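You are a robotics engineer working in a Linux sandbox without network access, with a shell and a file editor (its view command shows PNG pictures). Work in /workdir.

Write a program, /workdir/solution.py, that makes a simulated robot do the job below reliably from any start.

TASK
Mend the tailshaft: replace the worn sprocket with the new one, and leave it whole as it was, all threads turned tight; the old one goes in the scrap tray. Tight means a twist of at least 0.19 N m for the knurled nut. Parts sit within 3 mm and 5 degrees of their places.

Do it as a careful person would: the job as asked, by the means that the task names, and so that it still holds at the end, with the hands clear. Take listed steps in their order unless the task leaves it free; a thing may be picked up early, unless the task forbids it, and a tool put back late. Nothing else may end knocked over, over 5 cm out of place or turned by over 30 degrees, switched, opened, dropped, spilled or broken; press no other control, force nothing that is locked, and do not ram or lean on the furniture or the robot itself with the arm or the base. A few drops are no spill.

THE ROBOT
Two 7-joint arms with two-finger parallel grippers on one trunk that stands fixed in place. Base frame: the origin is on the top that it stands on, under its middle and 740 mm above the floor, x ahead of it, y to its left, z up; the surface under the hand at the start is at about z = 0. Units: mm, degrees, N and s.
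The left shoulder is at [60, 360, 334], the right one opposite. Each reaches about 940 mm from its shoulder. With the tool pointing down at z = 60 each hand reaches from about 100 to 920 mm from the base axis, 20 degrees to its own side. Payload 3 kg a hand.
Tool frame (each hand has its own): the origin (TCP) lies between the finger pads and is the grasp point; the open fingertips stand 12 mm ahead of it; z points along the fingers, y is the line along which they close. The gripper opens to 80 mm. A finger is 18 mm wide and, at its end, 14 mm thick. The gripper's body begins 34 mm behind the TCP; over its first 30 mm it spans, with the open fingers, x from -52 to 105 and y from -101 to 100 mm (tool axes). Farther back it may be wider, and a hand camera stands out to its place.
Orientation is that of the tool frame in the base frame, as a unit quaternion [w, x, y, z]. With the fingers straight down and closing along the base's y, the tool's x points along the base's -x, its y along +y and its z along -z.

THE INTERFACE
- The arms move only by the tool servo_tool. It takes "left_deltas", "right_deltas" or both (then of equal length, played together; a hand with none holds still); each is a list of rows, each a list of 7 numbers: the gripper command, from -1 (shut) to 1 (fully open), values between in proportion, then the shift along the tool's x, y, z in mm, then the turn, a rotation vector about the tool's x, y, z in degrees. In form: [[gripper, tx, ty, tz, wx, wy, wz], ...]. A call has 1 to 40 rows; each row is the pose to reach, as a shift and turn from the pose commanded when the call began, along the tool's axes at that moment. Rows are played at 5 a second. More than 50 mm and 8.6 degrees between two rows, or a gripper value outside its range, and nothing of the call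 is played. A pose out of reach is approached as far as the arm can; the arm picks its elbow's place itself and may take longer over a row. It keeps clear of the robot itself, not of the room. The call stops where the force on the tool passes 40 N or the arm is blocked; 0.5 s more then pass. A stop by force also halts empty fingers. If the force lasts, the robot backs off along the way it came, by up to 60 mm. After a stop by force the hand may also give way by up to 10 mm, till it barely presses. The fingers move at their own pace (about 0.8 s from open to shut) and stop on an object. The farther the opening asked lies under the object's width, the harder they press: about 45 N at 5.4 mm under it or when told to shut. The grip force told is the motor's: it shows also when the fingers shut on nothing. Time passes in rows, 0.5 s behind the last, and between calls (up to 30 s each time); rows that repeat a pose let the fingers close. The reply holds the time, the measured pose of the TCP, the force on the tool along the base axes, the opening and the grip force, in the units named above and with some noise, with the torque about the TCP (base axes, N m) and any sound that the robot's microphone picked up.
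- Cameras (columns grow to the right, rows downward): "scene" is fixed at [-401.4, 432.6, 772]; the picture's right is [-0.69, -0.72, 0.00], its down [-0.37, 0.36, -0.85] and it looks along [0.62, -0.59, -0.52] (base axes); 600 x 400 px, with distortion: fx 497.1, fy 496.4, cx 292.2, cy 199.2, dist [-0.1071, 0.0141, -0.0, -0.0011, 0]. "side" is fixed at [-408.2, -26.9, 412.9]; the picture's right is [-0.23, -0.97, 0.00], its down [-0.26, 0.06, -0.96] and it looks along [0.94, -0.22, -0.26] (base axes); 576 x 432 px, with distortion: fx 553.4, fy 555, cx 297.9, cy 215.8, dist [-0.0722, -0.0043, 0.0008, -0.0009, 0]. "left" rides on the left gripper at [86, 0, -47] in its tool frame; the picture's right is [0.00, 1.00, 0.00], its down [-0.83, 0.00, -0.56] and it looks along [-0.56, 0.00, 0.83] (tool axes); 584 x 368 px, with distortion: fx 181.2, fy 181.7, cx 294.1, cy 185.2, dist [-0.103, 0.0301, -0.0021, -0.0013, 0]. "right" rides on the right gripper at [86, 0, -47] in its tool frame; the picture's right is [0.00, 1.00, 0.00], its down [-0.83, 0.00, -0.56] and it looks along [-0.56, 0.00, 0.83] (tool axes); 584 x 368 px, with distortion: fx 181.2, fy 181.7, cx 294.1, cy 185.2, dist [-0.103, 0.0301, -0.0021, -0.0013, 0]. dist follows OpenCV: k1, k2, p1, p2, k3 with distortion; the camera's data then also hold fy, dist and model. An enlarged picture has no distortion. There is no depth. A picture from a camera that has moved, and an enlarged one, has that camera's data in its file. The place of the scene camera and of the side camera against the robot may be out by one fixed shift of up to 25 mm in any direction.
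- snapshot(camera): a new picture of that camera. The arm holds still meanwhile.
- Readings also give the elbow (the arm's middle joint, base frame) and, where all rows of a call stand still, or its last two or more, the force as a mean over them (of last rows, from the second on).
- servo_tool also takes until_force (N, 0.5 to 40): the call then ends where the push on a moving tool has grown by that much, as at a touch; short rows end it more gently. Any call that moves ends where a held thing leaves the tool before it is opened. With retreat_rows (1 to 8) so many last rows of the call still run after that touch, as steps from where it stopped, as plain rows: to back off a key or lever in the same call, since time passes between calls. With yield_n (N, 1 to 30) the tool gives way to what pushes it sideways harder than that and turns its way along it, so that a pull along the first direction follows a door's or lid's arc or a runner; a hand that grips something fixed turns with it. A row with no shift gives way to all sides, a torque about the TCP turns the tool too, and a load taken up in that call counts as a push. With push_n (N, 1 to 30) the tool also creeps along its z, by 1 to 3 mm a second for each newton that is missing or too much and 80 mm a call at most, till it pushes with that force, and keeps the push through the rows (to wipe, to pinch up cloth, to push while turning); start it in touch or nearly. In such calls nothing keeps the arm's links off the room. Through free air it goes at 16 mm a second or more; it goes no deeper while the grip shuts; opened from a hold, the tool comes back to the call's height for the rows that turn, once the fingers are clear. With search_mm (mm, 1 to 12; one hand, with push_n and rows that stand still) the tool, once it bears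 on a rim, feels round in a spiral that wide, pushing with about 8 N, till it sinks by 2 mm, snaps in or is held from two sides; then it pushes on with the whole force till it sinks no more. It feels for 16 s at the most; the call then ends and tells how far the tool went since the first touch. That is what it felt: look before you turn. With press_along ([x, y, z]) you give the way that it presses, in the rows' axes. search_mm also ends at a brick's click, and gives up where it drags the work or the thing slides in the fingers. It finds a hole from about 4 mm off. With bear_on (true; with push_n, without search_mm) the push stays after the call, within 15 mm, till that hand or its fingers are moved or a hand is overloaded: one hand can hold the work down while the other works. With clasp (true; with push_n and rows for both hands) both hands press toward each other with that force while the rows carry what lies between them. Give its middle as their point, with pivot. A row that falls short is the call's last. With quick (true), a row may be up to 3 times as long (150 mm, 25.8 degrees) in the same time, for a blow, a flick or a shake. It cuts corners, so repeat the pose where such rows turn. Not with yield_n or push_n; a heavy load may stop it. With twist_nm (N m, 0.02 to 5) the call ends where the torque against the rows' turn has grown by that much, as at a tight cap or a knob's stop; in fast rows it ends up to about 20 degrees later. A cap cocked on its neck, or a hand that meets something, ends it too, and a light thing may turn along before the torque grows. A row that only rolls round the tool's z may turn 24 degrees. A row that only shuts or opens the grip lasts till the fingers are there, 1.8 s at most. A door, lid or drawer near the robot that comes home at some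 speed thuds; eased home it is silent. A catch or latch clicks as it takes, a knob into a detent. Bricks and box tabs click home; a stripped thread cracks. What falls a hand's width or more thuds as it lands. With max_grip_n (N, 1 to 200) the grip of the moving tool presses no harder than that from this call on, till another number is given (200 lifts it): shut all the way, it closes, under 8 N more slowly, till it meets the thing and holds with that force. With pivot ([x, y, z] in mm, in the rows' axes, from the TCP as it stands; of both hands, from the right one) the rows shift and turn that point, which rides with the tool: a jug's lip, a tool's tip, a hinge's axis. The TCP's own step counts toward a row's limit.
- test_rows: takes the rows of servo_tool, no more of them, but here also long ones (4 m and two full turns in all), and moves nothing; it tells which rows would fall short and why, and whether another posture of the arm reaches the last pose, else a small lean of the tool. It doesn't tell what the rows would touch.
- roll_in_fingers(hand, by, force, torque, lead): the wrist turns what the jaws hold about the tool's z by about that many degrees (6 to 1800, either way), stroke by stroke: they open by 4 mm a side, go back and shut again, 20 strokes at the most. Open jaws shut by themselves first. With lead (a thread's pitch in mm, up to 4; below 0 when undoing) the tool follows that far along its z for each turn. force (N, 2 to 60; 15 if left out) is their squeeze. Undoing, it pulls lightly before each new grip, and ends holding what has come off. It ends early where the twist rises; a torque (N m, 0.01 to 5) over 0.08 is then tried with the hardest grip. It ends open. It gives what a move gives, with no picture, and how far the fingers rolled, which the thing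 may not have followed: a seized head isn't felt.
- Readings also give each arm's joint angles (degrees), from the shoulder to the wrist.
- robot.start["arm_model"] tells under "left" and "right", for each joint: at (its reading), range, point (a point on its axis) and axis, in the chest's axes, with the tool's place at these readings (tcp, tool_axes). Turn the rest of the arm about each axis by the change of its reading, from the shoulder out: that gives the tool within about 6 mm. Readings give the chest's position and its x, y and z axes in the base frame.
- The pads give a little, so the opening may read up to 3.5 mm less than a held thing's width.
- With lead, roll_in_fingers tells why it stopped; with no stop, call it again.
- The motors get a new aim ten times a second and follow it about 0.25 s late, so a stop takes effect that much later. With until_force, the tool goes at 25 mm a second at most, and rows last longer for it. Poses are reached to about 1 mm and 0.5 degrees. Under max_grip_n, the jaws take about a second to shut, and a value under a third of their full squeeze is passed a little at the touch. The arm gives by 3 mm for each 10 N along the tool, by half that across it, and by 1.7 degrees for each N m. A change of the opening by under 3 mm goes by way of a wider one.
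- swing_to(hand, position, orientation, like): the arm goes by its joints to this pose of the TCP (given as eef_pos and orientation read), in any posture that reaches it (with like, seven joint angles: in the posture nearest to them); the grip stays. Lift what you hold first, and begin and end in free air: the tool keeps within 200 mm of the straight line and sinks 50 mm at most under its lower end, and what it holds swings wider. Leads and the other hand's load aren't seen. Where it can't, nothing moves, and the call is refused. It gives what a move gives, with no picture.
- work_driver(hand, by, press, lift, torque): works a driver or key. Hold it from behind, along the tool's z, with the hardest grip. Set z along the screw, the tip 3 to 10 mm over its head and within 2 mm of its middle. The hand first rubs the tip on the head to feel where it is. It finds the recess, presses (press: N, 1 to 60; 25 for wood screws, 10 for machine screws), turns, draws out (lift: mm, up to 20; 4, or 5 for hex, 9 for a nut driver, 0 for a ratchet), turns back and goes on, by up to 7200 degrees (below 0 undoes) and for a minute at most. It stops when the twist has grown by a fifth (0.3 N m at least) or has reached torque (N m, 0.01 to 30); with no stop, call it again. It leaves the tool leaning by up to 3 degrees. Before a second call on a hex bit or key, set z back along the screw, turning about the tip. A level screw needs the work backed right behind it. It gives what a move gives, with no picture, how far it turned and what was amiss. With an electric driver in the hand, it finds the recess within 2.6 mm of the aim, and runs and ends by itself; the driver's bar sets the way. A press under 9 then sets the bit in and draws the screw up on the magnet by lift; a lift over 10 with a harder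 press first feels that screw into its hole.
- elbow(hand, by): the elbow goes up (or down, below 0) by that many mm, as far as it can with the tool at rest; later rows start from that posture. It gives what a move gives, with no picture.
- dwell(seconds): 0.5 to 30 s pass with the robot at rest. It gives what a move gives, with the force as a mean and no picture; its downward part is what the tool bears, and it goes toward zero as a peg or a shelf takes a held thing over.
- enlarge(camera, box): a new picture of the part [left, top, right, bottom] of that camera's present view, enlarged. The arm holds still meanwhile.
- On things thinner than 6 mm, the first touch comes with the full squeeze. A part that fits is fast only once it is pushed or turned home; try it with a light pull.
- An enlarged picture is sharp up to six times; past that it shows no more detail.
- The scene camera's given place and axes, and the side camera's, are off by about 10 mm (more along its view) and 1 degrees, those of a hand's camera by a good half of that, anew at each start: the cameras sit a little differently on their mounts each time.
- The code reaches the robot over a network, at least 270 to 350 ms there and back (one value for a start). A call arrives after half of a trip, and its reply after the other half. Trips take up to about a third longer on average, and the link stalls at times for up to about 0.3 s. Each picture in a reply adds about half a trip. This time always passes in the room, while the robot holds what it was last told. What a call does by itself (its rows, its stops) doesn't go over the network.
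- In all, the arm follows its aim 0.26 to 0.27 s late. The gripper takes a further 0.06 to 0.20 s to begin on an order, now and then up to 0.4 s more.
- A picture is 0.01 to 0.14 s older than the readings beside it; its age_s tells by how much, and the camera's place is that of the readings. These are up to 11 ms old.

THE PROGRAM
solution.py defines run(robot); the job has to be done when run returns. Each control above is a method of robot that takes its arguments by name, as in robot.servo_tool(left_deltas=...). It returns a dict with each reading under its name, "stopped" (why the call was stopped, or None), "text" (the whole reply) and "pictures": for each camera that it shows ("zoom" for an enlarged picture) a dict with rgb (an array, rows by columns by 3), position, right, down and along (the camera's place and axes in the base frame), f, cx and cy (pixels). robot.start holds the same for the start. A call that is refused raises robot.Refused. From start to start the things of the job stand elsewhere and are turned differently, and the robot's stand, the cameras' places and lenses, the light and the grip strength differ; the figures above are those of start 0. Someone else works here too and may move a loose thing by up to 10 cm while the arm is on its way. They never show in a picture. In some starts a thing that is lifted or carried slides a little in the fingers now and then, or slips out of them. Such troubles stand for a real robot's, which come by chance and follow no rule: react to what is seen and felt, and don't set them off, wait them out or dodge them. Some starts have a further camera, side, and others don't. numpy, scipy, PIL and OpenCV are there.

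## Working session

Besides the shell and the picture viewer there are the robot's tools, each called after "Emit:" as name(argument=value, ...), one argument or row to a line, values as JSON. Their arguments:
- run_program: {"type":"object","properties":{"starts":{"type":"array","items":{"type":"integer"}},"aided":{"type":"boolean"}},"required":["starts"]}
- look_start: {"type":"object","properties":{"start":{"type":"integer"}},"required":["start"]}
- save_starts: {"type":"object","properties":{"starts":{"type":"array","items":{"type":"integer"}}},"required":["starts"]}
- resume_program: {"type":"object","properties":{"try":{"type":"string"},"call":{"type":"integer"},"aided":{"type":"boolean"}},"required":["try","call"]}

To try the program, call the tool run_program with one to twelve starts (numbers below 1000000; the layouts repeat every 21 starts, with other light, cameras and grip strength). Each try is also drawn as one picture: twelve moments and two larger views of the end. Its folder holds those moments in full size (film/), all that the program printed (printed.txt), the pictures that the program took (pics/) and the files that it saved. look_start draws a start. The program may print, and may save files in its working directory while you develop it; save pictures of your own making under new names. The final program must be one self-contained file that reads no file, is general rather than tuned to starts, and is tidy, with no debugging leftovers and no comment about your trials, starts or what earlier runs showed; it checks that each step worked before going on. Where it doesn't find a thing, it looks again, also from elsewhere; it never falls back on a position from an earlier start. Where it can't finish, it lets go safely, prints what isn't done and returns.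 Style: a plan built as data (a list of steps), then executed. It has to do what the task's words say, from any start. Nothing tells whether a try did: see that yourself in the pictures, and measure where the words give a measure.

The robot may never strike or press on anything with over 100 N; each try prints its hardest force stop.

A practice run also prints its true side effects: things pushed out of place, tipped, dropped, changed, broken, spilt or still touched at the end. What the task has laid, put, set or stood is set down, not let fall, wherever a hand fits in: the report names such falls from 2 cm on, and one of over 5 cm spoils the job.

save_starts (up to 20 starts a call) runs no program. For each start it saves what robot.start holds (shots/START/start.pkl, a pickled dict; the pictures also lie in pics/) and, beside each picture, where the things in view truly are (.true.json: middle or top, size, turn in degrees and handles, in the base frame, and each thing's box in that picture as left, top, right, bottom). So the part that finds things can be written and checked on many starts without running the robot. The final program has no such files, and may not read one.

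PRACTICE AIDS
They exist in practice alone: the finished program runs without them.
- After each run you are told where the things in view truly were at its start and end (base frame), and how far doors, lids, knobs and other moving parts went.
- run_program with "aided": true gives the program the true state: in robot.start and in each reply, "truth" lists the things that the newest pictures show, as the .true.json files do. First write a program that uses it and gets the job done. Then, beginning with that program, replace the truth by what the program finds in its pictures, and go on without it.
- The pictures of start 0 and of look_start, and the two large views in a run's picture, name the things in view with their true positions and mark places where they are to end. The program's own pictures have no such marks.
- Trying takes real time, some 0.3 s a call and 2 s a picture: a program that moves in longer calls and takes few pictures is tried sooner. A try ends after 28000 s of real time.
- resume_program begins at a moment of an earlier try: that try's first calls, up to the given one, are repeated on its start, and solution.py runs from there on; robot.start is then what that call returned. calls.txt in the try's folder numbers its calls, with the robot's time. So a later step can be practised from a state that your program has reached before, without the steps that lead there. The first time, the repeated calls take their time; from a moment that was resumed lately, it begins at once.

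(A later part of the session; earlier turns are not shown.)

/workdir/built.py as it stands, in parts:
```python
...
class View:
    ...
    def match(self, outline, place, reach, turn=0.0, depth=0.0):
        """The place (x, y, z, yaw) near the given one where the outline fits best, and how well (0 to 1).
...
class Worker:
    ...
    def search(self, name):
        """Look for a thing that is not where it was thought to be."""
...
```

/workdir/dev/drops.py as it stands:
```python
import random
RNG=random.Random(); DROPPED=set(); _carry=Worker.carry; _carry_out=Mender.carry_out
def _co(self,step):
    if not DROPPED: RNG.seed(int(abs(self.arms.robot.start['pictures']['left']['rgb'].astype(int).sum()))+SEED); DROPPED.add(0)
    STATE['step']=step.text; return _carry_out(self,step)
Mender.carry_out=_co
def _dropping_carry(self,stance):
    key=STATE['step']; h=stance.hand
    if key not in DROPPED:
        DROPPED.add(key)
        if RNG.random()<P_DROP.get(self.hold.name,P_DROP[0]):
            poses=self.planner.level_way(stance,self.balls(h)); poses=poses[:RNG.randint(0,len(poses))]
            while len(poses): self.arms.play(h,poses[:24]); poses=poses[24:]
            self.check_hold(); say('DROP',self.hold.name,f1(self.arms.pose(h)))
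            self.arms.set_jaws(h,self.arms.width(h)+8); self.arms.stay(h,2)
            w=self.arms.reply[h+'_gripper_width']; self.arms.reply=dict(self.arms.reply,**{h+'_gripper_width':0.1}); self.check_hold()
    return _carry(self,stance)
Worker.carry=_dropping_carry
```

Emit:
run_program(
  starts=[0,1,2,5,7,9,11,12,13,14,16,19],
  aided=true,
)

```text
start 0: the program ran to its end; ended at 1727 s after 850 calls; force stops 0; side effects: none; picture: runs/036_start0/film.png
truly, at the start (base frame, mm): guide disc middle [223.0, -202.0, 32.0], turned -45.0 degrees; new sprocket middle [289.0, -107.0, 14.0], turned -156.0 degrees; guide disc middle [223.0, -202.0, 72.0], turned -45.0 degrees; spacer sleeve middle [223.0, -202.0, 86.0], turned -45.0 degrees; shaft bearing middle [223.0, -202.0, 100.0], turned -45.0 degrees; thrust collar middle [223.0, -202.0, 110.0], turned -45.0 degrees; knurled nut middle [223.0, -202.0, 122.0], turned -45.0 degrees; worn sprocket middle [223.0, -202.0, 52.0], turned -45.0 degrees; scrap tray top [370.0, -308.0, 4.0], turned -46.0 degrees; leaflet middle [507.0, 10.0, 133.0], turned -62.0 degrees; scrap tray middle [370.0, -308.0, 15.0], turned -46.0 degrees
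truly, at the end (base frame, mm): guide disc middle [223.0, -202.0, 32.0], turned -44.0 degrees; new sprocket middle [222.0, -202.0, 52.0], turned -135.0 degrees; guide disc middle [223.0, -202.0, 72.0], turned -45.0 degrees; spacer sleeve middle [125.0, -95.0, 13.0], turned 126.0 degrees; shaft bearing middle [222.0, -201.0, 92.0], turned -146.0 degrees; thrust collar middle [222.0, -202.0, 82.0], turned -48.0 degrees; knurled nut middle [259.0, -7.0, 8.0], turned 63.0 degrees; worn sprocket middle [369.0, -302.0, 18.0], turned 86.0 degrees; scrap tray top [371.0, -311.0, 4.0], turned -47.0 degrees
Trying again, as the knurled nut has left the fingers.
Trying again, as the thrust collar has left the fingers.
Trying again, as the shaft bearing has left the fingers.
Trying again, as the spacer sleeve has left the fingers.
Trying again, as the guide disc has left the fingers.
Trying again, as the worn sprocket has left the fingers.
Trying again, as the guide disc has left the fingers.
Trying again, as there is no room to take the guide disc.
Trying again, as the shaft bearing has left the fingers.
Trying again, as there is no room to take the thrust collar.
Trying again, as there is no room to take the thrust collar.
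Trying again, as there is no room to take the thrust collar.
Trying again, as there is no room to take the thrust collar.
Trying again, as there is no room to take the thrust collar.
Trying again, as there is no room to take the thrust collar.
Stopped, as there is no room to take the thrust collar. Not done: put the thrust collar on; put the knurled nut on; tighten the knurled nut; see that the worn sprocket still lies in the scrap tray.

start 1: the program ran to its end; ended at 3385 s after 1518 calls; force stops 0; side effects: none; picture: runs/036_start1/film.png
truly, at the start (base frame, mm): guide disc middle [215.0, 0.0, 32.0], turned -90.0 degrees; new sprocket middle [327.0, 212.0, 14.0], turned -127.0 degrees; guide disc middle [215.0, 0.0, 72.0], turned -90.0 degrees; spacer sleeve middle [215.0, 0.0, 86.0], turned -90.0 degrees; shaft bearing middle [215.0, 0.0, 100.0], turned -90.0 degrees; thrust collar middle [215.0, 0.0, 110.0], turned -90.0 degrees; knurled nut middle [215.0, 0.0, 122.0], turned -90.0 degrees; worn sprocket middle [215.0, 0.0, 52.0], turned -90.0 degrees; scrap tray top [220.0, -212.0, 4.0], turned -101.0 degrees; leaflet middle [555.0, 98.0, 133.0], turned -73.0 degrees; scrap tray middle [220.0, -212.0, 15.0], turned -101.0 degrees
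truly, at the end (base frame, mm): guide disc middle [215.0, 0.0, 32.0], turned -90.0 degrees; new sprocket middle [215.0, 0.0, 52.0], turned -90.0 degrees; guide disc middle [215.0, 0.0, 72.0], turned 180.0 degrees; spacer sleeve middle [228.0, -119.0, 8.0], turned -80.0 degrees; shaft bearing middle [215.0, 0.0, 92.0], turned -101.0 degrees; thrust collar middle [215.0, 0.0, 82.0], turned -127.0 degrees; knurled nut middle [300.0, -41.0, 8.0], turned -102.0 degrees; worn sprocket middle [221.0, -213.0, 18.0], turned -179.0 degrees; scrap tray top [220.0, -214.0, 4.0], turned -101.0 degrees
Trying again, as the knurled nut has left the fingers.
Trying again, as the thrust collar has left the fingers.
Trying again, as the spacer sleeve has left the fingers.
Trying again, as the new sprocket has left the fingers.
Trying again, as the guide disc has left the fingers.
Trying again, as the spacer sleeve has left the fingers.
Trying again, as the spacer sleeve does not go down the shaft.
Trying again, as the shaft bearing has left the fingers.
Trying again, as there is no room to take the shaft bearing.
Trying again, as the shaft bearing did not get there.
Trying again, as the shaft bearing did not get there.
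Trying again, as the shaft bearing did not get there.
Trying again, as the shaft bearing did not get there.
Stopped, as the shaft bearing did not get there. Not done: put the shaft bearing on; put the thrust collar on; put the knurled nut on; tighten the knurled nut; see that the worn sprocket still lies in the scrap tray.

start 2: the program ran to its end; ended at 363 s after 158 calls; force stops 0; side effects: none; picture: runs/036_start2/film.png
truly, at the start (base frame, mm): guide disc middle [152.0, -131.0, 32.0], turned -45.0 degrees; new sprocket middle [41.0, -189.0, 14.0], turned 33.0 degrees; guide disc middle [152.0, -131.0, 72.0], turned -45.0 degrees; spacer sleeve middle [152.0, -131.0, 86.0], turned -45.0 degrees; shaft bearing middle [152.0, -131.0, 100.0], turned -45.0 degrees; thrust collar middle [152.0, -131.0, 110.0], turned -45.0 degrees; knurled nut middle [152.0, -131.0, 122.0], turned -45.0 degrees; worn sprocket middle [152.0, -131.0, 52.0], turned -45.0 degrees; scrap tray top [260.0, -276.0, 4.0], turned -61.0 degrees; leaflet middle [446.0, -17.0, 133.0], turned -25.0 degrees
truly, at the end (base frame, mm): guide disc middle [152.0, -131.0, 32.0], turned -45.0 degrees; new sprocket middle [41.0, -189.0, 14.0], turned 33.0 degrees; guide disc middle [218.0, -255.0, 10.0], turned -45.0 degrees; spacer sleeve middle [-199.0, 159.0, 8.0], turned -120.0 degrees; shaft bearing middle [500.0, -261.0, 6.0], turned -30.0 degrees; thrust collar middle [422.0, -262.0, 4.0], turned -38.0 degrees; knurled nut middle [360.0, -200.0, 8.0], turned 37.0 degrees; worn sprocket middle [152.0, -131.0, 52.0], turned -45.0 degrees; scrap tray top [259.0, -276.0, 4.0], turned -61.0 degrees
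Trying again, as the knurled nut has left the fingers.
Trying again, as the guide disc has left the fingers.
Trying again, as there is no room to take the guide disc.
Trying again, as there is no room to take the guide disc.
Trying again, as there is no room to take the guide disc.
Trying again, as there is no room to take the guide disc.
Trying again, as there is no room to take the guide disc.
Stopped, as there is no room to take the guide disc. Not done: take the guide disc off; lay the worn sprocket in the scrap tray; put the new sprocket on; put the guide disc on; put the spacer sleeve on; put the shaft bearing on; put the thrust collar on; put the knurled nut on; tighten the knurled nut; see that the worn sprocket still lies in the scrap tray.

start 5: the program ran to its end; ended at 773 s after 363 calls; force stops 0; side effects: none; picture: runs/036_start5/film.png
truly, at the start (base frame, mm): guide disc middle [215.0, -100.0, 32.0], turned -90.0 degrees; new sprocket middle [200.0, 51.0, 14.0], turned -117.0 degrees; guide disc middle [215.0, -100.0, 72.0], turned -90.0 degrees; spacer sleeve middle [215.0, -100.0, 86.0], turned -90.0 degrees; shaft bearing middle [215.0, -100.0, 100.0], turned -90.0 degrees; thrust collar middle [215.0, -100.0, 110.0], turned -90.0 degrees; knurled nut middle [215.0, -100.0, 122.0], turned -90.0 degrees; worn sprocket middle [215.0, -100.0, 52.0], turned -90.0 degrees; scrap tray top [276.0, -343.0, 4.0], turned -110.0 degrees; leaflet middle [548.0, -15.0, 133.0], turned -92.0 degrees; scrap tray middle [276.0, -343.0, 15.0], turned -110.0 degrees
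truly, at the end (base frame, mm): guide disc middle [215.0, -100.0, 32.0], turned -91.0 degrees; new sprocket middle [215.0, -100.0, 52.0], turned 180.0 degrees; guide disc middle [215.0, -100.0, 72.0], turned -90.0 degrees; spacer sleeve middle [215.0, -99.0, 86.0], turned -72.0 degrees; shaft bearing middle [215.0, -100.0, 100.0], turned -92.0 degrees; thrust collar middle [215.0, -100.0, 110.0], turned -91.0 degrees; knurled nut middle [215.0, -100.0, 122.0], turned 12.0 degrees; worn sprocket middle [278.0, -345.0, 18.0], turned 119.0 degrees; scrap tray top [276.0, -343.0, 4.0], turned -110.0 degrees
Trying again, as the knurled nut has left the fingers.
Trying again, as the shaft bearing has left the fingers.
Trying again, as the spacer sleeve has left the fingers.
Trying again, as the guide disc has left the fingers.
Trying again, as the worn sprocket has left the fingers.
Trying again, as the new sprocket has left the fingers.
Trying again, as the guide disc has left the fingers.
Trying again, as the thrust collar has left the fingers.
Trying again, as the knurled nut has left the fingers.
The tailshaft is mended.

start 7: the program ran to its end; ended at 990 s after 511 calls; force stops 0; side effects: none; picture: runs/036_start7/film.png
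truly, at the start (base frame, mm): guide disc middle [215.0, 100.0, 32.0], turned -90.0 degrees; new sprocket middle [107.0, 202.0, 14.0], turned -5.0 degrees; guide disc middle [215.0, 100.0, 72.0], turned -90.0 degrees; spacer sleeve middle [215.0, 100.0, 86.0], turned -90.0 degrees; shaft bearing middle [215.0, 100.0, 100.0], turned -90.0 degrees; thrust collar middle [215.0, 100.0, 110.0], turned -90.0 degrees; knurled nut middle [215.0, 100.0, 122.0], turned -90.0 degrees; worn sprocket middle [215.0, 100.0, 52.0], turned -90.0 degrees; scrap tray top [207.0, -126.0, 4.0], turned -57.0 degrees; leaflet middle [605.0, 53.0, 133.0], turned -79.0 degrees
truly, at the end (base frame, mm): guide disc middle [215.0, 100.0, 32.0], turned -90.0 degrees; new sprocket middle [215.0, 100.0, 52.0], turned 0.0 degrees; guide disc middle [215.0, 100.0, 72.0], turned 180.0 degrees; spacer sleeve middle [215.0, 100.0, 86.0], turned -85.0 degrees; shaft bearing middle [239.0, 141.0, 25.0], turned 51.0 degrees; thrust collar middle [295.0, 153.0, 4.0], turned -106.0 degrees; knurled nut middle [300.0, 57.0, 8.0], turned -77.0 degrees; worn sprocket middle [214.0, -123.0, 18.0], turned -30.0 degrees; scrap tray top [207.0, -126.0, 4.0], turned -57.0 degrees
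Trying again, as the knurled nut has left the fingers.
Trying again, as the thrust collar has left the fingers.
Trying again, as the guide disc has left the fingers.
Trying again, as the worn sprocket has left the fingers.
Trying again, as the guide disc has left the fingers.
Trying again, as the shaft bearing has left the fingers.
Trying again, as the right arm found no way to its rest.
Trying again, as the right arm found no way to its rest.
Trying again, as the right arm found no way to its rest.
Trying again, as the right arm found no way to its rest.
Trying again, as the right arm found no way to its rest.
Stopped, as the right arm found no way to its rest. Not done: put the shaft bearing on; put the thrust collar on; put the knurled nut on; tighten the knurled nut; see that the worn sprocket still lies in the scrap tray.

start 9: the program ran to its end; ended at 670 s after 256 calls; force stops 0; side effects: none; picture: runs/036_start9/film.png
truly, at the start (base frame, mm): guide disc middle [131.0, 11.0, 32.0], turned 45.0 degrees; new sprocket middle [36.0, -161.0, 14.0], turned -75.0 degrees; guide disc middle [131.0, 11.0, 72.0], turned 45.0 degrees; spacer sleeve middle [131.0, 11.0, 86.0], turned 45.0 degrees; shaft bearing middle [131.0, 11.0, 100.0], turned 45.0 degrees; thrust collar middle [131.0, 11.0, 110.0], turned 45.0 degrees; knurled nut middle [131.0, 11.0, 122.0], turned 45.0 degrees; worn sprocket middle [131.0, 11.0, 52.0], turned 45.0 degrees; scrap tray top [303.0, 79.0, 4.0], turned 81.0 degrees
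truly, at the end (base frame, mm): guide disc middle [131.0, 10.0, 32.0], turned 45.0 degrees; new sprocket middle [36.0, -161.0, 14.0], turned -75.0 degrees; guide disc middle [131.0, 10.0, 72.0], turned 45.0 degrees; spacer sleeve middle [131.0, 10.0, 86.0], turned 45.0 degrees; shaft bearing middle [131.0, 10.0, 100.0], turned 45.0 degrees; thrust collar middle [131.0, 10.0, 110.0], turned 45.0 degrees; knurled nut middle [151.0, 51.0, 16.0], turned 108.0 degrees; worn sprocket middle [131.0, 11.0, 52.0], turned 45.0 degrees; scrap tray top [303.0, 79.0, 4.0], turned 81.0 degrees
Trying again, as the knurled nut has left the fingers.
Stopped, as no picture shows the knurled nut. Not done: take the knurled nut off; take the thrust collar off; take the shaft bearing off; take the spacer sleeve off; take the guide disc off; lay the worn sprocket in the scrap tray; put the new sprocket on; put the guide disc on; put the spacer sleeve on; put the shaft bearing on; put the thrust collar on; put the knurled nut on; tighten the knurled nut; see that the worn sprocket still lies in the scrap tray.

start 11: the program ran to its end; ended at 801 s after 362 calls; force stops 0; side effects: none; picture: runs/036_start11/film.png
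truly, at the start (base frame, mm): guide disc middle [223.0, 202.0, 32.0], turned -135.0 degrees; new sprocket middle [310.0, 338.0, 14.0], turned 168.0 degrees; guide disc middle [223.0, 202.0, 72.0], turned -135.0 degrees; spacer sleeve middle [223.0, 202.0, 86.0], turned -135.0 degrees; shaft bearing middle [223.0, 202.0, 100.0], turned -135.0 degrees; thrust collar middle [223.0, 202.0, 110.0], turned -135.0 degrees; knurled nut middle [223.0, 202.0, 122.0], turned -135.0 degrees; worn sprocket middle [223.0, 202.0, 52.0], turned -135.0 degrees; scrap tray top [66.0, 162.0, 4.0], turned -138.0 degrees
truly, at the end (base frame, mm): guide disc middle [223.0, 202.0, 32.0], turned -135.0 degrees; new sprocket middle [222.0, 202.0, 52.0], turned -135.0 degrees; guide disc middle [223.0, 202.0, 72.0], turned -135.0 degrees; spacer sleeve middle [223.0, 201.0, 86.0], turned -147.0 degrees; shaft bearing middle [223.0, 201.0, 100.0], turned -159.0 degrees; thrust collar middle [223.0, 201.0, 110.0], turned -168.0 degrees; knurled nut middle [223.0, 202.0, 122.0], turned 75.0 degrees; worn sprocket middle [66.0, 163.0, 18.0], turned 119.0 degrees; scrap tray top [66.0, 162.0, 4.0], turned -138.0 degrees
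Trying again, as the knurled nut has left the fingers.
Trying again, as the thrust collar has left the fingers.
Trying again, as the shaft bearing has left the fingers.
Trying again, as the new sprocket has left the fingers.
Trying again, as the guide disc has left the fingers.
Trying again, as the spacer sleeve has left the fingers.
Trying again, as the thrust collar has left the fingers.
Trying again, as the knurled nut has left the fingers.
The tailshaft is mended.

start 12: the program ran to its end; ended at 1206 s after 477 calls; force stops 0; side effects: none; picture: runs/036_start12/film.png
truly, at the start (base frame, mm): guide disc middle [165.0, -50.0, 32.0], turned -90.0 degrees; new sprocket middle [194.0, 171.0, 14.0], turned -16.0 degrees; guide disc middle [165.0, -50.0, 72.0], turned -90.0 degrees; spacer sleeve middle [165.0, -50.0, 86.0], turned -90.0 degrees; shaft bearing middle [165.0, -50.0, 100.0], turned -90.0 degrees; thrust collar middle [165.0, -50.0, 110.0], turned -90.0 degrees; knurled nut middle [165.0, -50.0, 122.0], turned -90.0 degrees; worn sprocket middle [165.0, -50.0, 52.0], turned -90.0 degrees; scrap tray top [272.0, -204.0, 4.0], turned -101.0 degrees; leaflet middle [549.0, -33.0, 133.0], turned -96.0 degrees; scrap tray middle [272.0, -204.0, 15.0], turned -101.0 degrees
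truly, at the end (base frame, mm): guide disc middle [165.0, -50.0, 32.0], turned -90.0 degrees; new sprocket middle [165.0, -50.0, 52.0], turned 0.0 degrees; guide disc middle [165.0, -50.0, 72.0], turned -90.0 degrees; spacer sleeve middle [165.0, -50.0, 86.0], turned -108.0 degrees; shaft bearing middle [165.0, -50.0, 100.0], turned -116.0 degrees; thrust collar middle [164.0, -50.0, 110.0], turned -137.0 degrees; knurled nut middle [430.0, -109.0, 18.0], turned 171.0 degrees; worn sprocket middle [271.0, -203.0, 18.0], turned 140.0 degrees; scrap tray top [272.0, -204.0, 4.0], turned -101.0 degrees
Trying again, as the knurled nut has left the fingers.
Trying again, as the shaft bearing has left the fingers.
Trying again, as the spacer sleeve has left the fingers.
Trying again, as the thrust collar has left the fingers.
Trying again, as the knurled nut has left the fingers.
Stopped, as no picture shows the knurled nut. Not done: put the knurled nut on; tighten the knurled nut; see that the worn sprocket still lies in the scrap tray.

start 13: the program ran to its end; ended at 287 s after 132 calls; force stops 0; side effects: none; picture: runs/036_start13/film.png
truly, at the start (base frame, mm): guide disc middle [131.0, 11.0, 32.0], turned 45.0 degrees; new sprocket middle [-81.0, -208.0, 14.0], turned 137.0 degrees; guide disc middle [131.0, 11.0, 72.0], turned 45.0 degrees; spacer sleeve middle [131.0, 11.0, 86.0], turned 45.0 degrees; shaft bearing middle [131.0, 11.0, 100.0], turned 45.0 degrees; thrust collar middle [131.0, 11.0, 110.0], turned 45.0 degrees; knurled nut middle [131.0, 11.0, 122.0], turned 45.0 degrees; worn sprocket middle [131.0, 11.0, 52.0], turned 45.0 degrees; scrap tray top [289.0, 59.0, 4.0], turned 31.0 degrees; scrap tray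 middle [289.0, 59.0, 15.0], turned 31.0 degrees
truly, at the end (base frame, mm): guide disc middle [131.0, 11.0, 32.0], turned 45.0 degrees; new sprocket middle [-81.0, -208.0, 14.0], turned 137.0 degrees; guide disc middle [131.0, 11.0, 72.0], turned 45.0 degrees; spacer sleeve middle [131.0, 10.0, 86.0], turned 45.0 degrees; shaft bearing middle [224.0, 61.0, 10.0], turned 47.0 degrees; thrust collar middle [201.0, -140.0, 4.0], turned 38.0 degrees; knurled nut middle [184.0, -56.0, 8.0], turned 149.0 degrees; worn sprocket middle [131.0, 11.0, 52.0], turned 45.0 degrees; scrap tray top [289.0, 59.0, 4.0], turned 31.0 degrees
Trying again, as the knurled nut has left the fingers.
Trying again, as the shaft bearing has left the fingers.
Trying again, as there is no room to take the shaft bearing.
Trying again, as there is no room to take the shaft bearing.
Trying again, as there is no room to take the shaft bearing.
Trying again, as there is no room to take the shaft bearing.
Trying again, as there is no room to take the shaft bearing.
Stopped, as there is no room to take the shaft bearing. Not done: take the shaft bearing off; take the spacer sleeve off; take the guide disc off; lay the worn sprocket in the scrap tray; put the new sprocket on; put the guide disc on; put the spacer sleeve on; put the shaft bearing on; put the thrust collar on; put the knurled nut on; tighten the knurled nut; see that the worn sprocket still lies in the scrap tray.

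start 14: the program ran to its end; ended at 936 s after 419 calls; force stops 0; side effects: none; picture: runs/036_start14/film.png
truly, at the start (base frame, mm): guide disc middle [223.0, 202.0, 32.0], turned -135.0 degrees; new sprocket middle [196.0, 430.0, 14.0], turned -36.0 degrees; guide disc middle [223.0, 202.0, 72.0], turned -135.0 degrees; spacer sleeve middle [223.0, 202.0, 86.0], turned -135.0 degrees; shaft bearing middle [223.0, 202.0, 100.0], turned -135.0 degrees; thrust collar middle [223.0, 202.0, 110.0], turned -135.0 degrees; knurled nut middle [223.0, 202.0, 122.0], turned -135.0 degrees; worn sprocket middle [223.0, 202.0, 52.0], turned -135.0 degrees; scrap tray top [64.0, 164.0, 4.0], turned -141.0 degrees
truly, at the end (base frame, mm): guide disc middle [223.0, 202.0, 32.0], turned -135.0 degrees; new sprocket middle [223.0, 202.0, 52.0], turned -47.0 degrees; guide disc middle [223.0, 201.0, 72.0], turned -135.0 degrees; spacer sleeve middle [223.0, 202.0, 86.0], turned -41.0 degrees; shaft bearing middle [223.0, 202.0, 100.0], turned -134.0 degrees; thrust collar middle [222.0, 201.0, 110.0], turned -4.0 degrees; knurled nut middle [259.0, 242.0, 16.0], turned -62.0 degrees; worn sprocket middle [86.0, 177.0, 18.0], turned 136.0 degrees; scrap tray top [64.0, 164.0, 4.0], turned -141.0 degrees
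Trying again, as the knurled nut has left the fingers.
Trying again, as the thrust collar has left the fingers.
Trying again, as the spacer sleeve has left the fingers.
Trying again, as the knurled nut has left the fingers.
Trying again, as there is no room to take the knurled nut.
Trying again, as there is no room to take the knurled nut.
Trying again, as there is no room to take the knurled nut.
Trying again, as there is no room to take the knurled nut.
Trying again, as there is no room to take the knurled nut.
Stopped, as there is no room to take the knurled nut. Not done: put the knurled nut on; tighten the knurled nut; see that the worn sprocket still lies in the scrap tray.

start 16: the program ran to its end; ended at 962 s after 513 calls; force stops 0; side effects: none; picture: runs/036_start16/film.png
truly, at the start (base frame, mm): guide disc middle [223.0, -202.0, 32.0], turned -45.0 degrees; new sprocket middle [79.0, -142.0, 14.0], turned -112.0 degrees; guide disc middle [223.0, -202.0, 72.0], turned -45.0 degrees; spacer sleeve middle [223.0, -202.0, 86.0], turned -45.0 degrees; shaft bearing middle [223.0, -202.0, 100.0], turned -45.0 degrees; thrust collar middle [223.0, -202.0, 110.0], turned -45.0 degrees; knurled nut middle [223.0, -202.0, 122.0], turned -45.0 degrees; worn sprocket middle [223.0, -202.0, 52.0], turned -45.0 degrees; scrap tray top [401.0, -312.0, 4.0], turned -81.0 degrees; leaflet middle [487.0, 27.0, 133.0], turned -34.0 degrees; scrap tray middle [401.0, -312.0, 15.0], turned -81.0 degrees
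truly, at the end (base frame, mm): guide disc middle [223.0, -201.0, 32.0], turned -44.0 degrees; new sprocket middle [223.0, -202.0, 52.0], turned 45.0 degrees; guide disc middle [223.0, -202.0, 72.0], turned -135.0 degrees; spacer sleeve middle [180.0, -544.0, 8.0], turned -90.0 degrees; shaft bearing middle [223.0, -202.0, 92.0], turned -12.0 degrees; thrust collar middle [223.0, -201.0, 82.0], turned -78.0 degrees; knurled nut middle [322.0, -99.0, 8.0], turned 48.0 degrees; worn sprocket middle [397.0, -312.0, 18.0], turned -135.0 degrees; scrap tray top [401.0, -312.0, 4.0], turned -81.0 degrees
Trying again, as the knurled nut has left the fingers.
Trying again, as the spacer sleeve has left the fingers.
Trying again, as the guide disc has left the fingers.
Trying again, as the worn sprocket has left the fingers.
Trying again, as the guide disc has left the fingers.
Trying again, as the spacer sleeve has left the fingers.
Trying again, as there is no room to take the thrust collar.
Trying again, as there is no room to take the thrust collar.
Trying again, as there is no room to take the thrust collar.
Trying again, as there is no room to take the thrust collar.
Trying again, as there is no room to take the thrust collar.
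Trying again, as there is no room to take the thrust collar.
Stopped, as there is no room to take the thrust collar. Not done: put the thrust collar on; put the knurled nut on; tighten the knurled nut; see that the worn sprocket still lies in the scrap tray.

start 19: the program ran to its end; ended at 748 s after 330 calls; force stops 0; side effects: none; picture: runs/036_start19/film.png
truly, at the start (base frame, mm): guide disc middle [215.0, -50.0, 32.0], turned -90.0 degrees; new sprocket middle [205.0, 71.0, 14.0], turned -16.0 degrees; guide disc middle [215.0, -50.0, 72.0], turned -90.0 degrees; spacer sleeve middle [215.0, -50.0, 86.0], turned -90.0 degrees; shaft bearing middle [215.0, -50.0, 100.0], turned -90.0 degrees; thrust collar middle [215.0, -50.0, 110.0], turned -90.0 degrees; knurled nut middle [215.0, -50.0, 122.0], turned -90.0 degrees; worn sprocket middle [215.0, -50.0, 52.0], turned -90.0 degrees; scrap tray top [357.0, -214.0, 4.0], turned -75.0 degrees; leaflet middle [582.0, -100.0, 133.0], turned -89.0 degrees; scrap tray middle [357.0, -214.0, 15.0], turned -75.0 degrees
truly, at the end (base frame, mm): guide disc middle [215.0, -50.0, 32.0], turned -90.0 degrees; new sprocket middle [215.0, -50.0, 52.0], turned -90.0 degrees; guide disc middle [215.0, -50.0, 72.0], turned -90.0 degrees; spacer sleeve middle [215.0, -50.0, 86.0], turned -68.0 degrees; shaft bearing middle [215.0, -50.0, 100.0], turned -105.0 degrees; thrust collar middle [215.0, -50.0, 110.0], turned -87.0 degrees; knurled nut middle [215.0, -50.0, 122.0], turned 176.0 degrees; worn sprocket middle [359.0, -216.0, 18.0], turned 167.0 degrees; scrap tray top [357.0, -214.0, 4.0], turned -75.0 degrees
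Trying again, as the knurled nut has left the fingers.
Trying again, as the thrust collar has left the fingers.
Trying again, as the shaft bearing has left the fingers.
Trying again, as the spacer sleeve has left the fingers.
Trying again, as the knurled nut has left the fingers.
The tailshaft is mended.
```

```bash
cd /workdir; for s in 0 1 2 5 7 9 11 12 13 14 16 19; do cp runs/036_start$s/log.pkl data/k/036_start$s.pkl; done
cat > dev/dropsum.py <<'E'
import glob,re,sys
for f in sorted(glob.glob(f'runs/{sys.argv[1]}*/log.txt')):
    L=open(f).read().split('\n'); print(f[5:-8])
    for i,l in enumerate(L):
        m=re.match(r'\s*([\d.]+) DROP (.+) \[(\S+) (\S+) (\S+)',l)
        if not m: continue
        n=m[2]; end=next((j for j in range(i+1,len(L)) if re.match(r'\s*[\d.]+ (pick|=====|unscrew|end) ',L[j]) and float(L[j].split()[0])>float(m[1]) and any('match '+n in x for x in L[i:j])),len(L)-1)
        ms=[x for x in L[i:end] if 'match '+n in x]; tr=[re.search(r'true (\[.*?\]) yaw \S+ tilt (\S+)',x) for x in L[i:end] if n in x]; tr=[t for t in tr if t]
        last=re.search(r'-> \[(\S+) (\S+) (\S+) .*q (\S+).*?(upright|upside down|on edge|leaning)?$',ms[-1]) if ms else None
        print(f"  {m[1]:>6} {n[-8:]:8} from {m[3]:>6} {m[4]:>6} {m[5]:>5}  true {tr[-1][1].replace('.0','') if tr else None} t{tr[-1][2] if tr else ''}  {len(ms)} looks {float(L[end].split()[0] if L[end] else 0)-float(m[1]):.0f}s ->",last and last.groups())
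E
python3 dev/dropsum.py 036
```

```text
036_start0
   145.2 rled nut from  265.6 -192.6 159.5  true [341, -113, 8] t180  1 looks 4s -> ('337.8', '-112.7', '0.0', '0.57', 'upside down')
   250.7 t collar from  299.4 -177.0 132.6  true [300, -178, 4] t0  1 looks 4s -> ('299.3', '-177.8', '0.0', '0.80', 'upright')
   276.2  bearing from  407.3 -181.8  65.6  true [408, -182, 6] t0  1 looks 6s -> ('407.3', '-181.7', '0.0', '0.55', 'upright')
   306.8 r sleeve from  240.6  -87.7 162.2  true [125, -95, 13] t90  18 looks 35s -> ('295.8', '-175.0', '0.0', '0.40', 'upright')
   359.9 ide disc from  224.1 -185.9 162.4  true [225, 30, 6] t180  7 looks 6s -> ('221.9', '30.0', '0.0', '0.84', 'upright')
   392.1 sprocket from  221.0 -140.3 166.6  true [201, -77, 14] t0  1 looks 5s -> ('198.8', '-77.2', '0.0', '0.63', 'upright')
   527.0 ide disc from  224.2 -142.3 161.8  true [237, -153, 28] t113  82 looks 328s -> ('233.9', '-155.2', '0.0', '0.51', 'leaning')
  1578.7  bearing from  240.4 -200.7 159.1  true [314, -205, 6] t180  12 looks 20s -> ('311.8', '-203.6', '0.0', '0.81', 'upright')
036_start1
   151.1 rled nut from  300.8  -41.5 137.0  true [300, -41, 8] t0  1 looks 4s -> ('300.7', '-40.8', '0.0', '0.71', 'upright')
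   173.2 t collar from  349.1  -93.4  65.6  true [348, -93, 4] t0  1 looks 6s -> ('348.7', '-92.2', '0.0', '0.83', 'upright')
   231.0 r sleeve from  247.0  -19.9 161.6  true [261, -63, 13] t90  27 looks 46s -> ('343.0', '-107.9', '-0.0', '0.63', 'upright')
   397.2 sprocket from  242.1   49.1 168.9  true [271, 283, 14] t0  4 looks 5s -> ('271.5', '281.7', '0.0', '0.61', 'upright')
   462.0 ide disc from  228.3  -16.4 160.7  true [282, -114, 6] t180  4 looks 6s -> ('282.4', '-112.1', '0.0', '0.78', 'upright')
   557.4 r sleeve from  270.3  -17.9 161.4  true [228, -119, 8] t0  1 looks 4s -> ('271.3', '-17.0', '0.0', '0.51', 'upright')
   669.6  bearing from  379.6   60.4  53.1  true [378, 61, 6] t0  1 looks 6s -> ('378.4', '61.5', '0.0', '0.59', 'upright')
036_start11
   149.5 rled nut from  223.7  181.9 159.0  true [131, -70, 8] t0  3 looks 6s -> ('133.6', '-67.2', '0.0', '0.64', 'upright')
   170.4 t collar from  232.5   94.2 125.5  true [233, 95, 4] t0  1 looks 4s -> ('233.0', '96.2', '0.0', '0.82', 'upright')
   192.5  bearing from  386.3  218.6  68.0  true [371, 204, 6] t0  1 looks 6s -> ('370.8', '205.5', '0.0', '0.78', 'upright')
   360.8 sprocket from  312.3  337.6  61.1  true [311, 338, 14] t0  1 looks 6s -> ('310.9', '339.0', '0.0', '0.63', 'upright')
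   426.6 ide disc from  220.6  200.8 163.3  true [223, 201, 72] t0  3 looks 6s -> ('225.5', '199.1', '130.0', '0.14', None)
   483.8 r sleeve from  290.4   52.6  69.9  true [293, 53, 8] t0  1 looks 6s -> ('293.0', '53.7', '0.0', '0.58', 'upright')
   564.0 t collar from  232.5  118.2  90.3  true [233, 118, 4] t0  1 looks 5s -> ('232.6', '119.1', '0.0', '0.84', 'upright')
   616.1 rled nut from  232.0  141.0 158.5  true [183, 98, 8] t0  1 looks 4s -> ('183.7', '99.3', '0.0', '0.80', 'upright')
036_start12
   157.5 rled nut from  268.3  -19.9 124.4  true [268, -20, 8] t0  1 looks 5s -> ('267.2', '-20.1', '0.0', '0.75', 'upright')
   203.4  bearing from  215.5  -13.5 159.0  true [233, -9, 6] t0  1 looks 4s -> ('232.5', '-9.2', '0.0', '0.57', 'upright')
   450.4 r sleeve from  266.5   33.4 130.8  true [266, 35, 8] t0  1 looks 4s -> ('265.0', '35.6', '0.0', '0.64', 'upright')
   547.9 t collar from  259.3  -55.9 134.7  true [260, -56, 4] t0  1 looks 4s -> ('259.6', '-57.0', '0.0', '0.82', 'upright')
   598.1 rled nut from  214.8  -83.6 158.8  true [430, -109, 18] t90  115 looks 608s -> ('183.4', '-1.9', '0.0', '0.27', 'on edge')
036_start13
   208.6 rled nut from  183.5  -56.8 124.5  true [184, -56, 8] t0  1 looks 4s -> ('183.4', '-57.1', '0.0', '0.53', 'upright')
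   262.7  bearing from  223.1   60.9 158.9  true [224, 61, 10] t0  1 looks 6s -> ('223.5', '60.5', '4.0', '0.78', 'upright')
036_start14
   163.6 rled nut from  322.1  318.6  82.6  true [323, 318, 8] t0  6 looks 22s -> ('324.4', '317.5', '0.0', '0.55', 'upright')
   250.2 r sleeve from  254.1  187.5 163.8  true [408, 97, 8] t180  1 looks 4s -> ('406.2', '97.3', '0.0', '0.69', 'upright')
   576.4 rled nut from  259.4  242.2 159.8  true [259, 242, 16] t0  63 looks 268s -> ('257.4', '245.8', '0.0', '0.65', 'upright')
036_start16
   293.9 r sleeve from  233.0  -86.0 129.4  true [233, -84, 20] t0  55 looks 132s -> ('397.4', '-134.8', '0.0', '0.62', 'upright')
   454.8 ide disc from  236.7  -53.3 101.9  true [241, -46, 13] t16  1 looks 4s -> ('242.0', '-44.9', '-0.0', '0.56', 'upright')
   481.7 sprocket from  342.9 -182.4 155.5  true [344, -181, 14] t0  1 looks 4s -> ('344.3', '-181.6', '0.0', '0.60', 'upright')
   669.4 ide disc from  241.6  -47.6  56.3  true [240, -44, 13] t15  1 looks 6s -> ('240.9', '-43.6', '0.0', '0.55', 'upright')
036_start19
   151.7 rled nut from  335.1  -42.9 115.4  true [341, -27, 8] t180  1 looks 4s -> ('341.0', '-27.5', '0.0', '0.60', 'upside down')
   204.3 t collar from  271.3  -28.5 159.6  true [270, -29, 4] t0  1 looks 4s -> ('271.1', '-28.7', '0.0', '0.85', 'upright')
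   223.8  bearing from  314.8   -6.4 124.2  true [316, -7, 6] t0  1 looks 4s -> ('316.0', '-6.7', '0.0', '0.73', 'upright')
   464.2 r sleeve from  243.9   99.9 128.3  true [240, 101, 8] t0  1 looks 5s -> ('240.3', '99.5', '0.0', '0.66', 'upright')
   576.4 rled nut from  288.9   29.0 139.6  true [289, 29, 8] t0  1 looks 4s -> ('289.2', '28.8', '0.0', '0.62', 'upright')
036_start2
   152.6 rled nut from  359.3 -199.8  54.0  true [360, -200, 8] t0  1 looks 6s -> ('358.6', '-200.0', '0.0', '0.55', 'upright')
   333.1 ide disc from  278.8 -226.8 160.5  true [218, -255, 10] t180  1 looks 7s -> ('218.4', '-252.9', '4.0', '0.83', 'upright')
036_start5
   152.7 rled nut from  347.9 -164.5  90.2  true [348, -165, 8] t0  1 looks 4s -> ('349.2', '-165.0', '0.0', '0.63', 'upright')
   199.2  bearing from  323.9   55.0  76.6  true [328, 53, 6] t0  1 looks 5s -> ('328.0', '52.6', '0.0', '0.65', 'upright')
   225.8 r sleeve from  250.4   71.4 106.5  true [247, 72, 8] t0  1 looks 5s -> ('246.9', '71.3', '0.0', '0.73', 'upright')
   251.8 ide disc from  249.0   -2.9 163.1  true [245, -4, 6] t0  1 looks 4s -> ('245.5', '-4.6', '0.0', '0.80', 'upright')
   277.8 sprocket from  259.8   29.5 150.2  true [318, 190, 14] t180  1 looks 7s -> ('318.1', '189.1', '0.0', '0.57', 'upright')
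   347.0 sprocket from  229.6   82.1  75.2  true [259, 60, 14] t0  1 looks 6s -> ('259.8', '60.2', '0.0', '0.55', 'upright')
   405.3 ide disc from  245.9   -8.0  75.7  true [249, -9, 6] t0  1 looks 6s -> ('249.5', '-8.9', '-0.0', '0.75', 'upright')
   511.7 t collar from  359.0    0.8  53.6  true [359, 0, 4] t0  1 looks 7s -> ('359.9', '0.0', '0.0', '0.85', 'upright')
   557.1 rled nut from  236.3 -110.4 160.8  true [402, -139, 8] t180  3 looks 6s -> ('400.8', '-139.1', '0.0', '0.62', 'upside down')
036_start7
   149.1 rled nut from  299.5   58.0 139.0  true [300, 57, 8] t0  1 looks 4s -> ('298.9', '56.2', '0.0', '0.62', 'upright')
   169.7 t collar from  293.9  152.4 134.3  true [295, 153, 4] t0  1 looks 4s -> ('293.7', '152.3', '0.0', '0.73', 'upright')
   255.8 ide disc from  372.6 -123.2  68.8  true [371, -124, 6] t0  1 looks 6s -> ('370.9', '-125.0', '-0.0', '0.79', 'upright')
   423.8 ide disc from  245.4   59.5 163.1  true [291, 4, 6] t180  5 looks 12s -> ('292.5', '2.7', '0.0', '0.76', 'upright')
   555.2  bearing from  232.1  130.5 159.9  true [239, 141, 25] t90  20 looks 70s -> ('560.6', '-169.3', '0.0', '0.14', 'on edge')
036_start9
   185.4 rled nut from  147.1   26.6 159.4  true [151, 51, 16] t180  119 looks 485s -> ('373.4', '576.0', '0.0', '0.24', 'on edge')
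```

```bash
cd /workdir && ls && wc -l src/*.py
```

```text
build.sh
built.py
data
dev
grid.py
mk.sh
mont.py
pics
runs
shots
solution.py
src
start0
sub.py
tools_list.py
viz
   70 src/10_head.py
  103 src/15_parts.py
  151 src/20_arm.py
  221 src/30_room.py
  202 src/40_plan.py
   98 src/50_motion.py
  256 src/60_vision.py
  300 src/70_worker.py
  473 src/80_job.py
 1874 total
```

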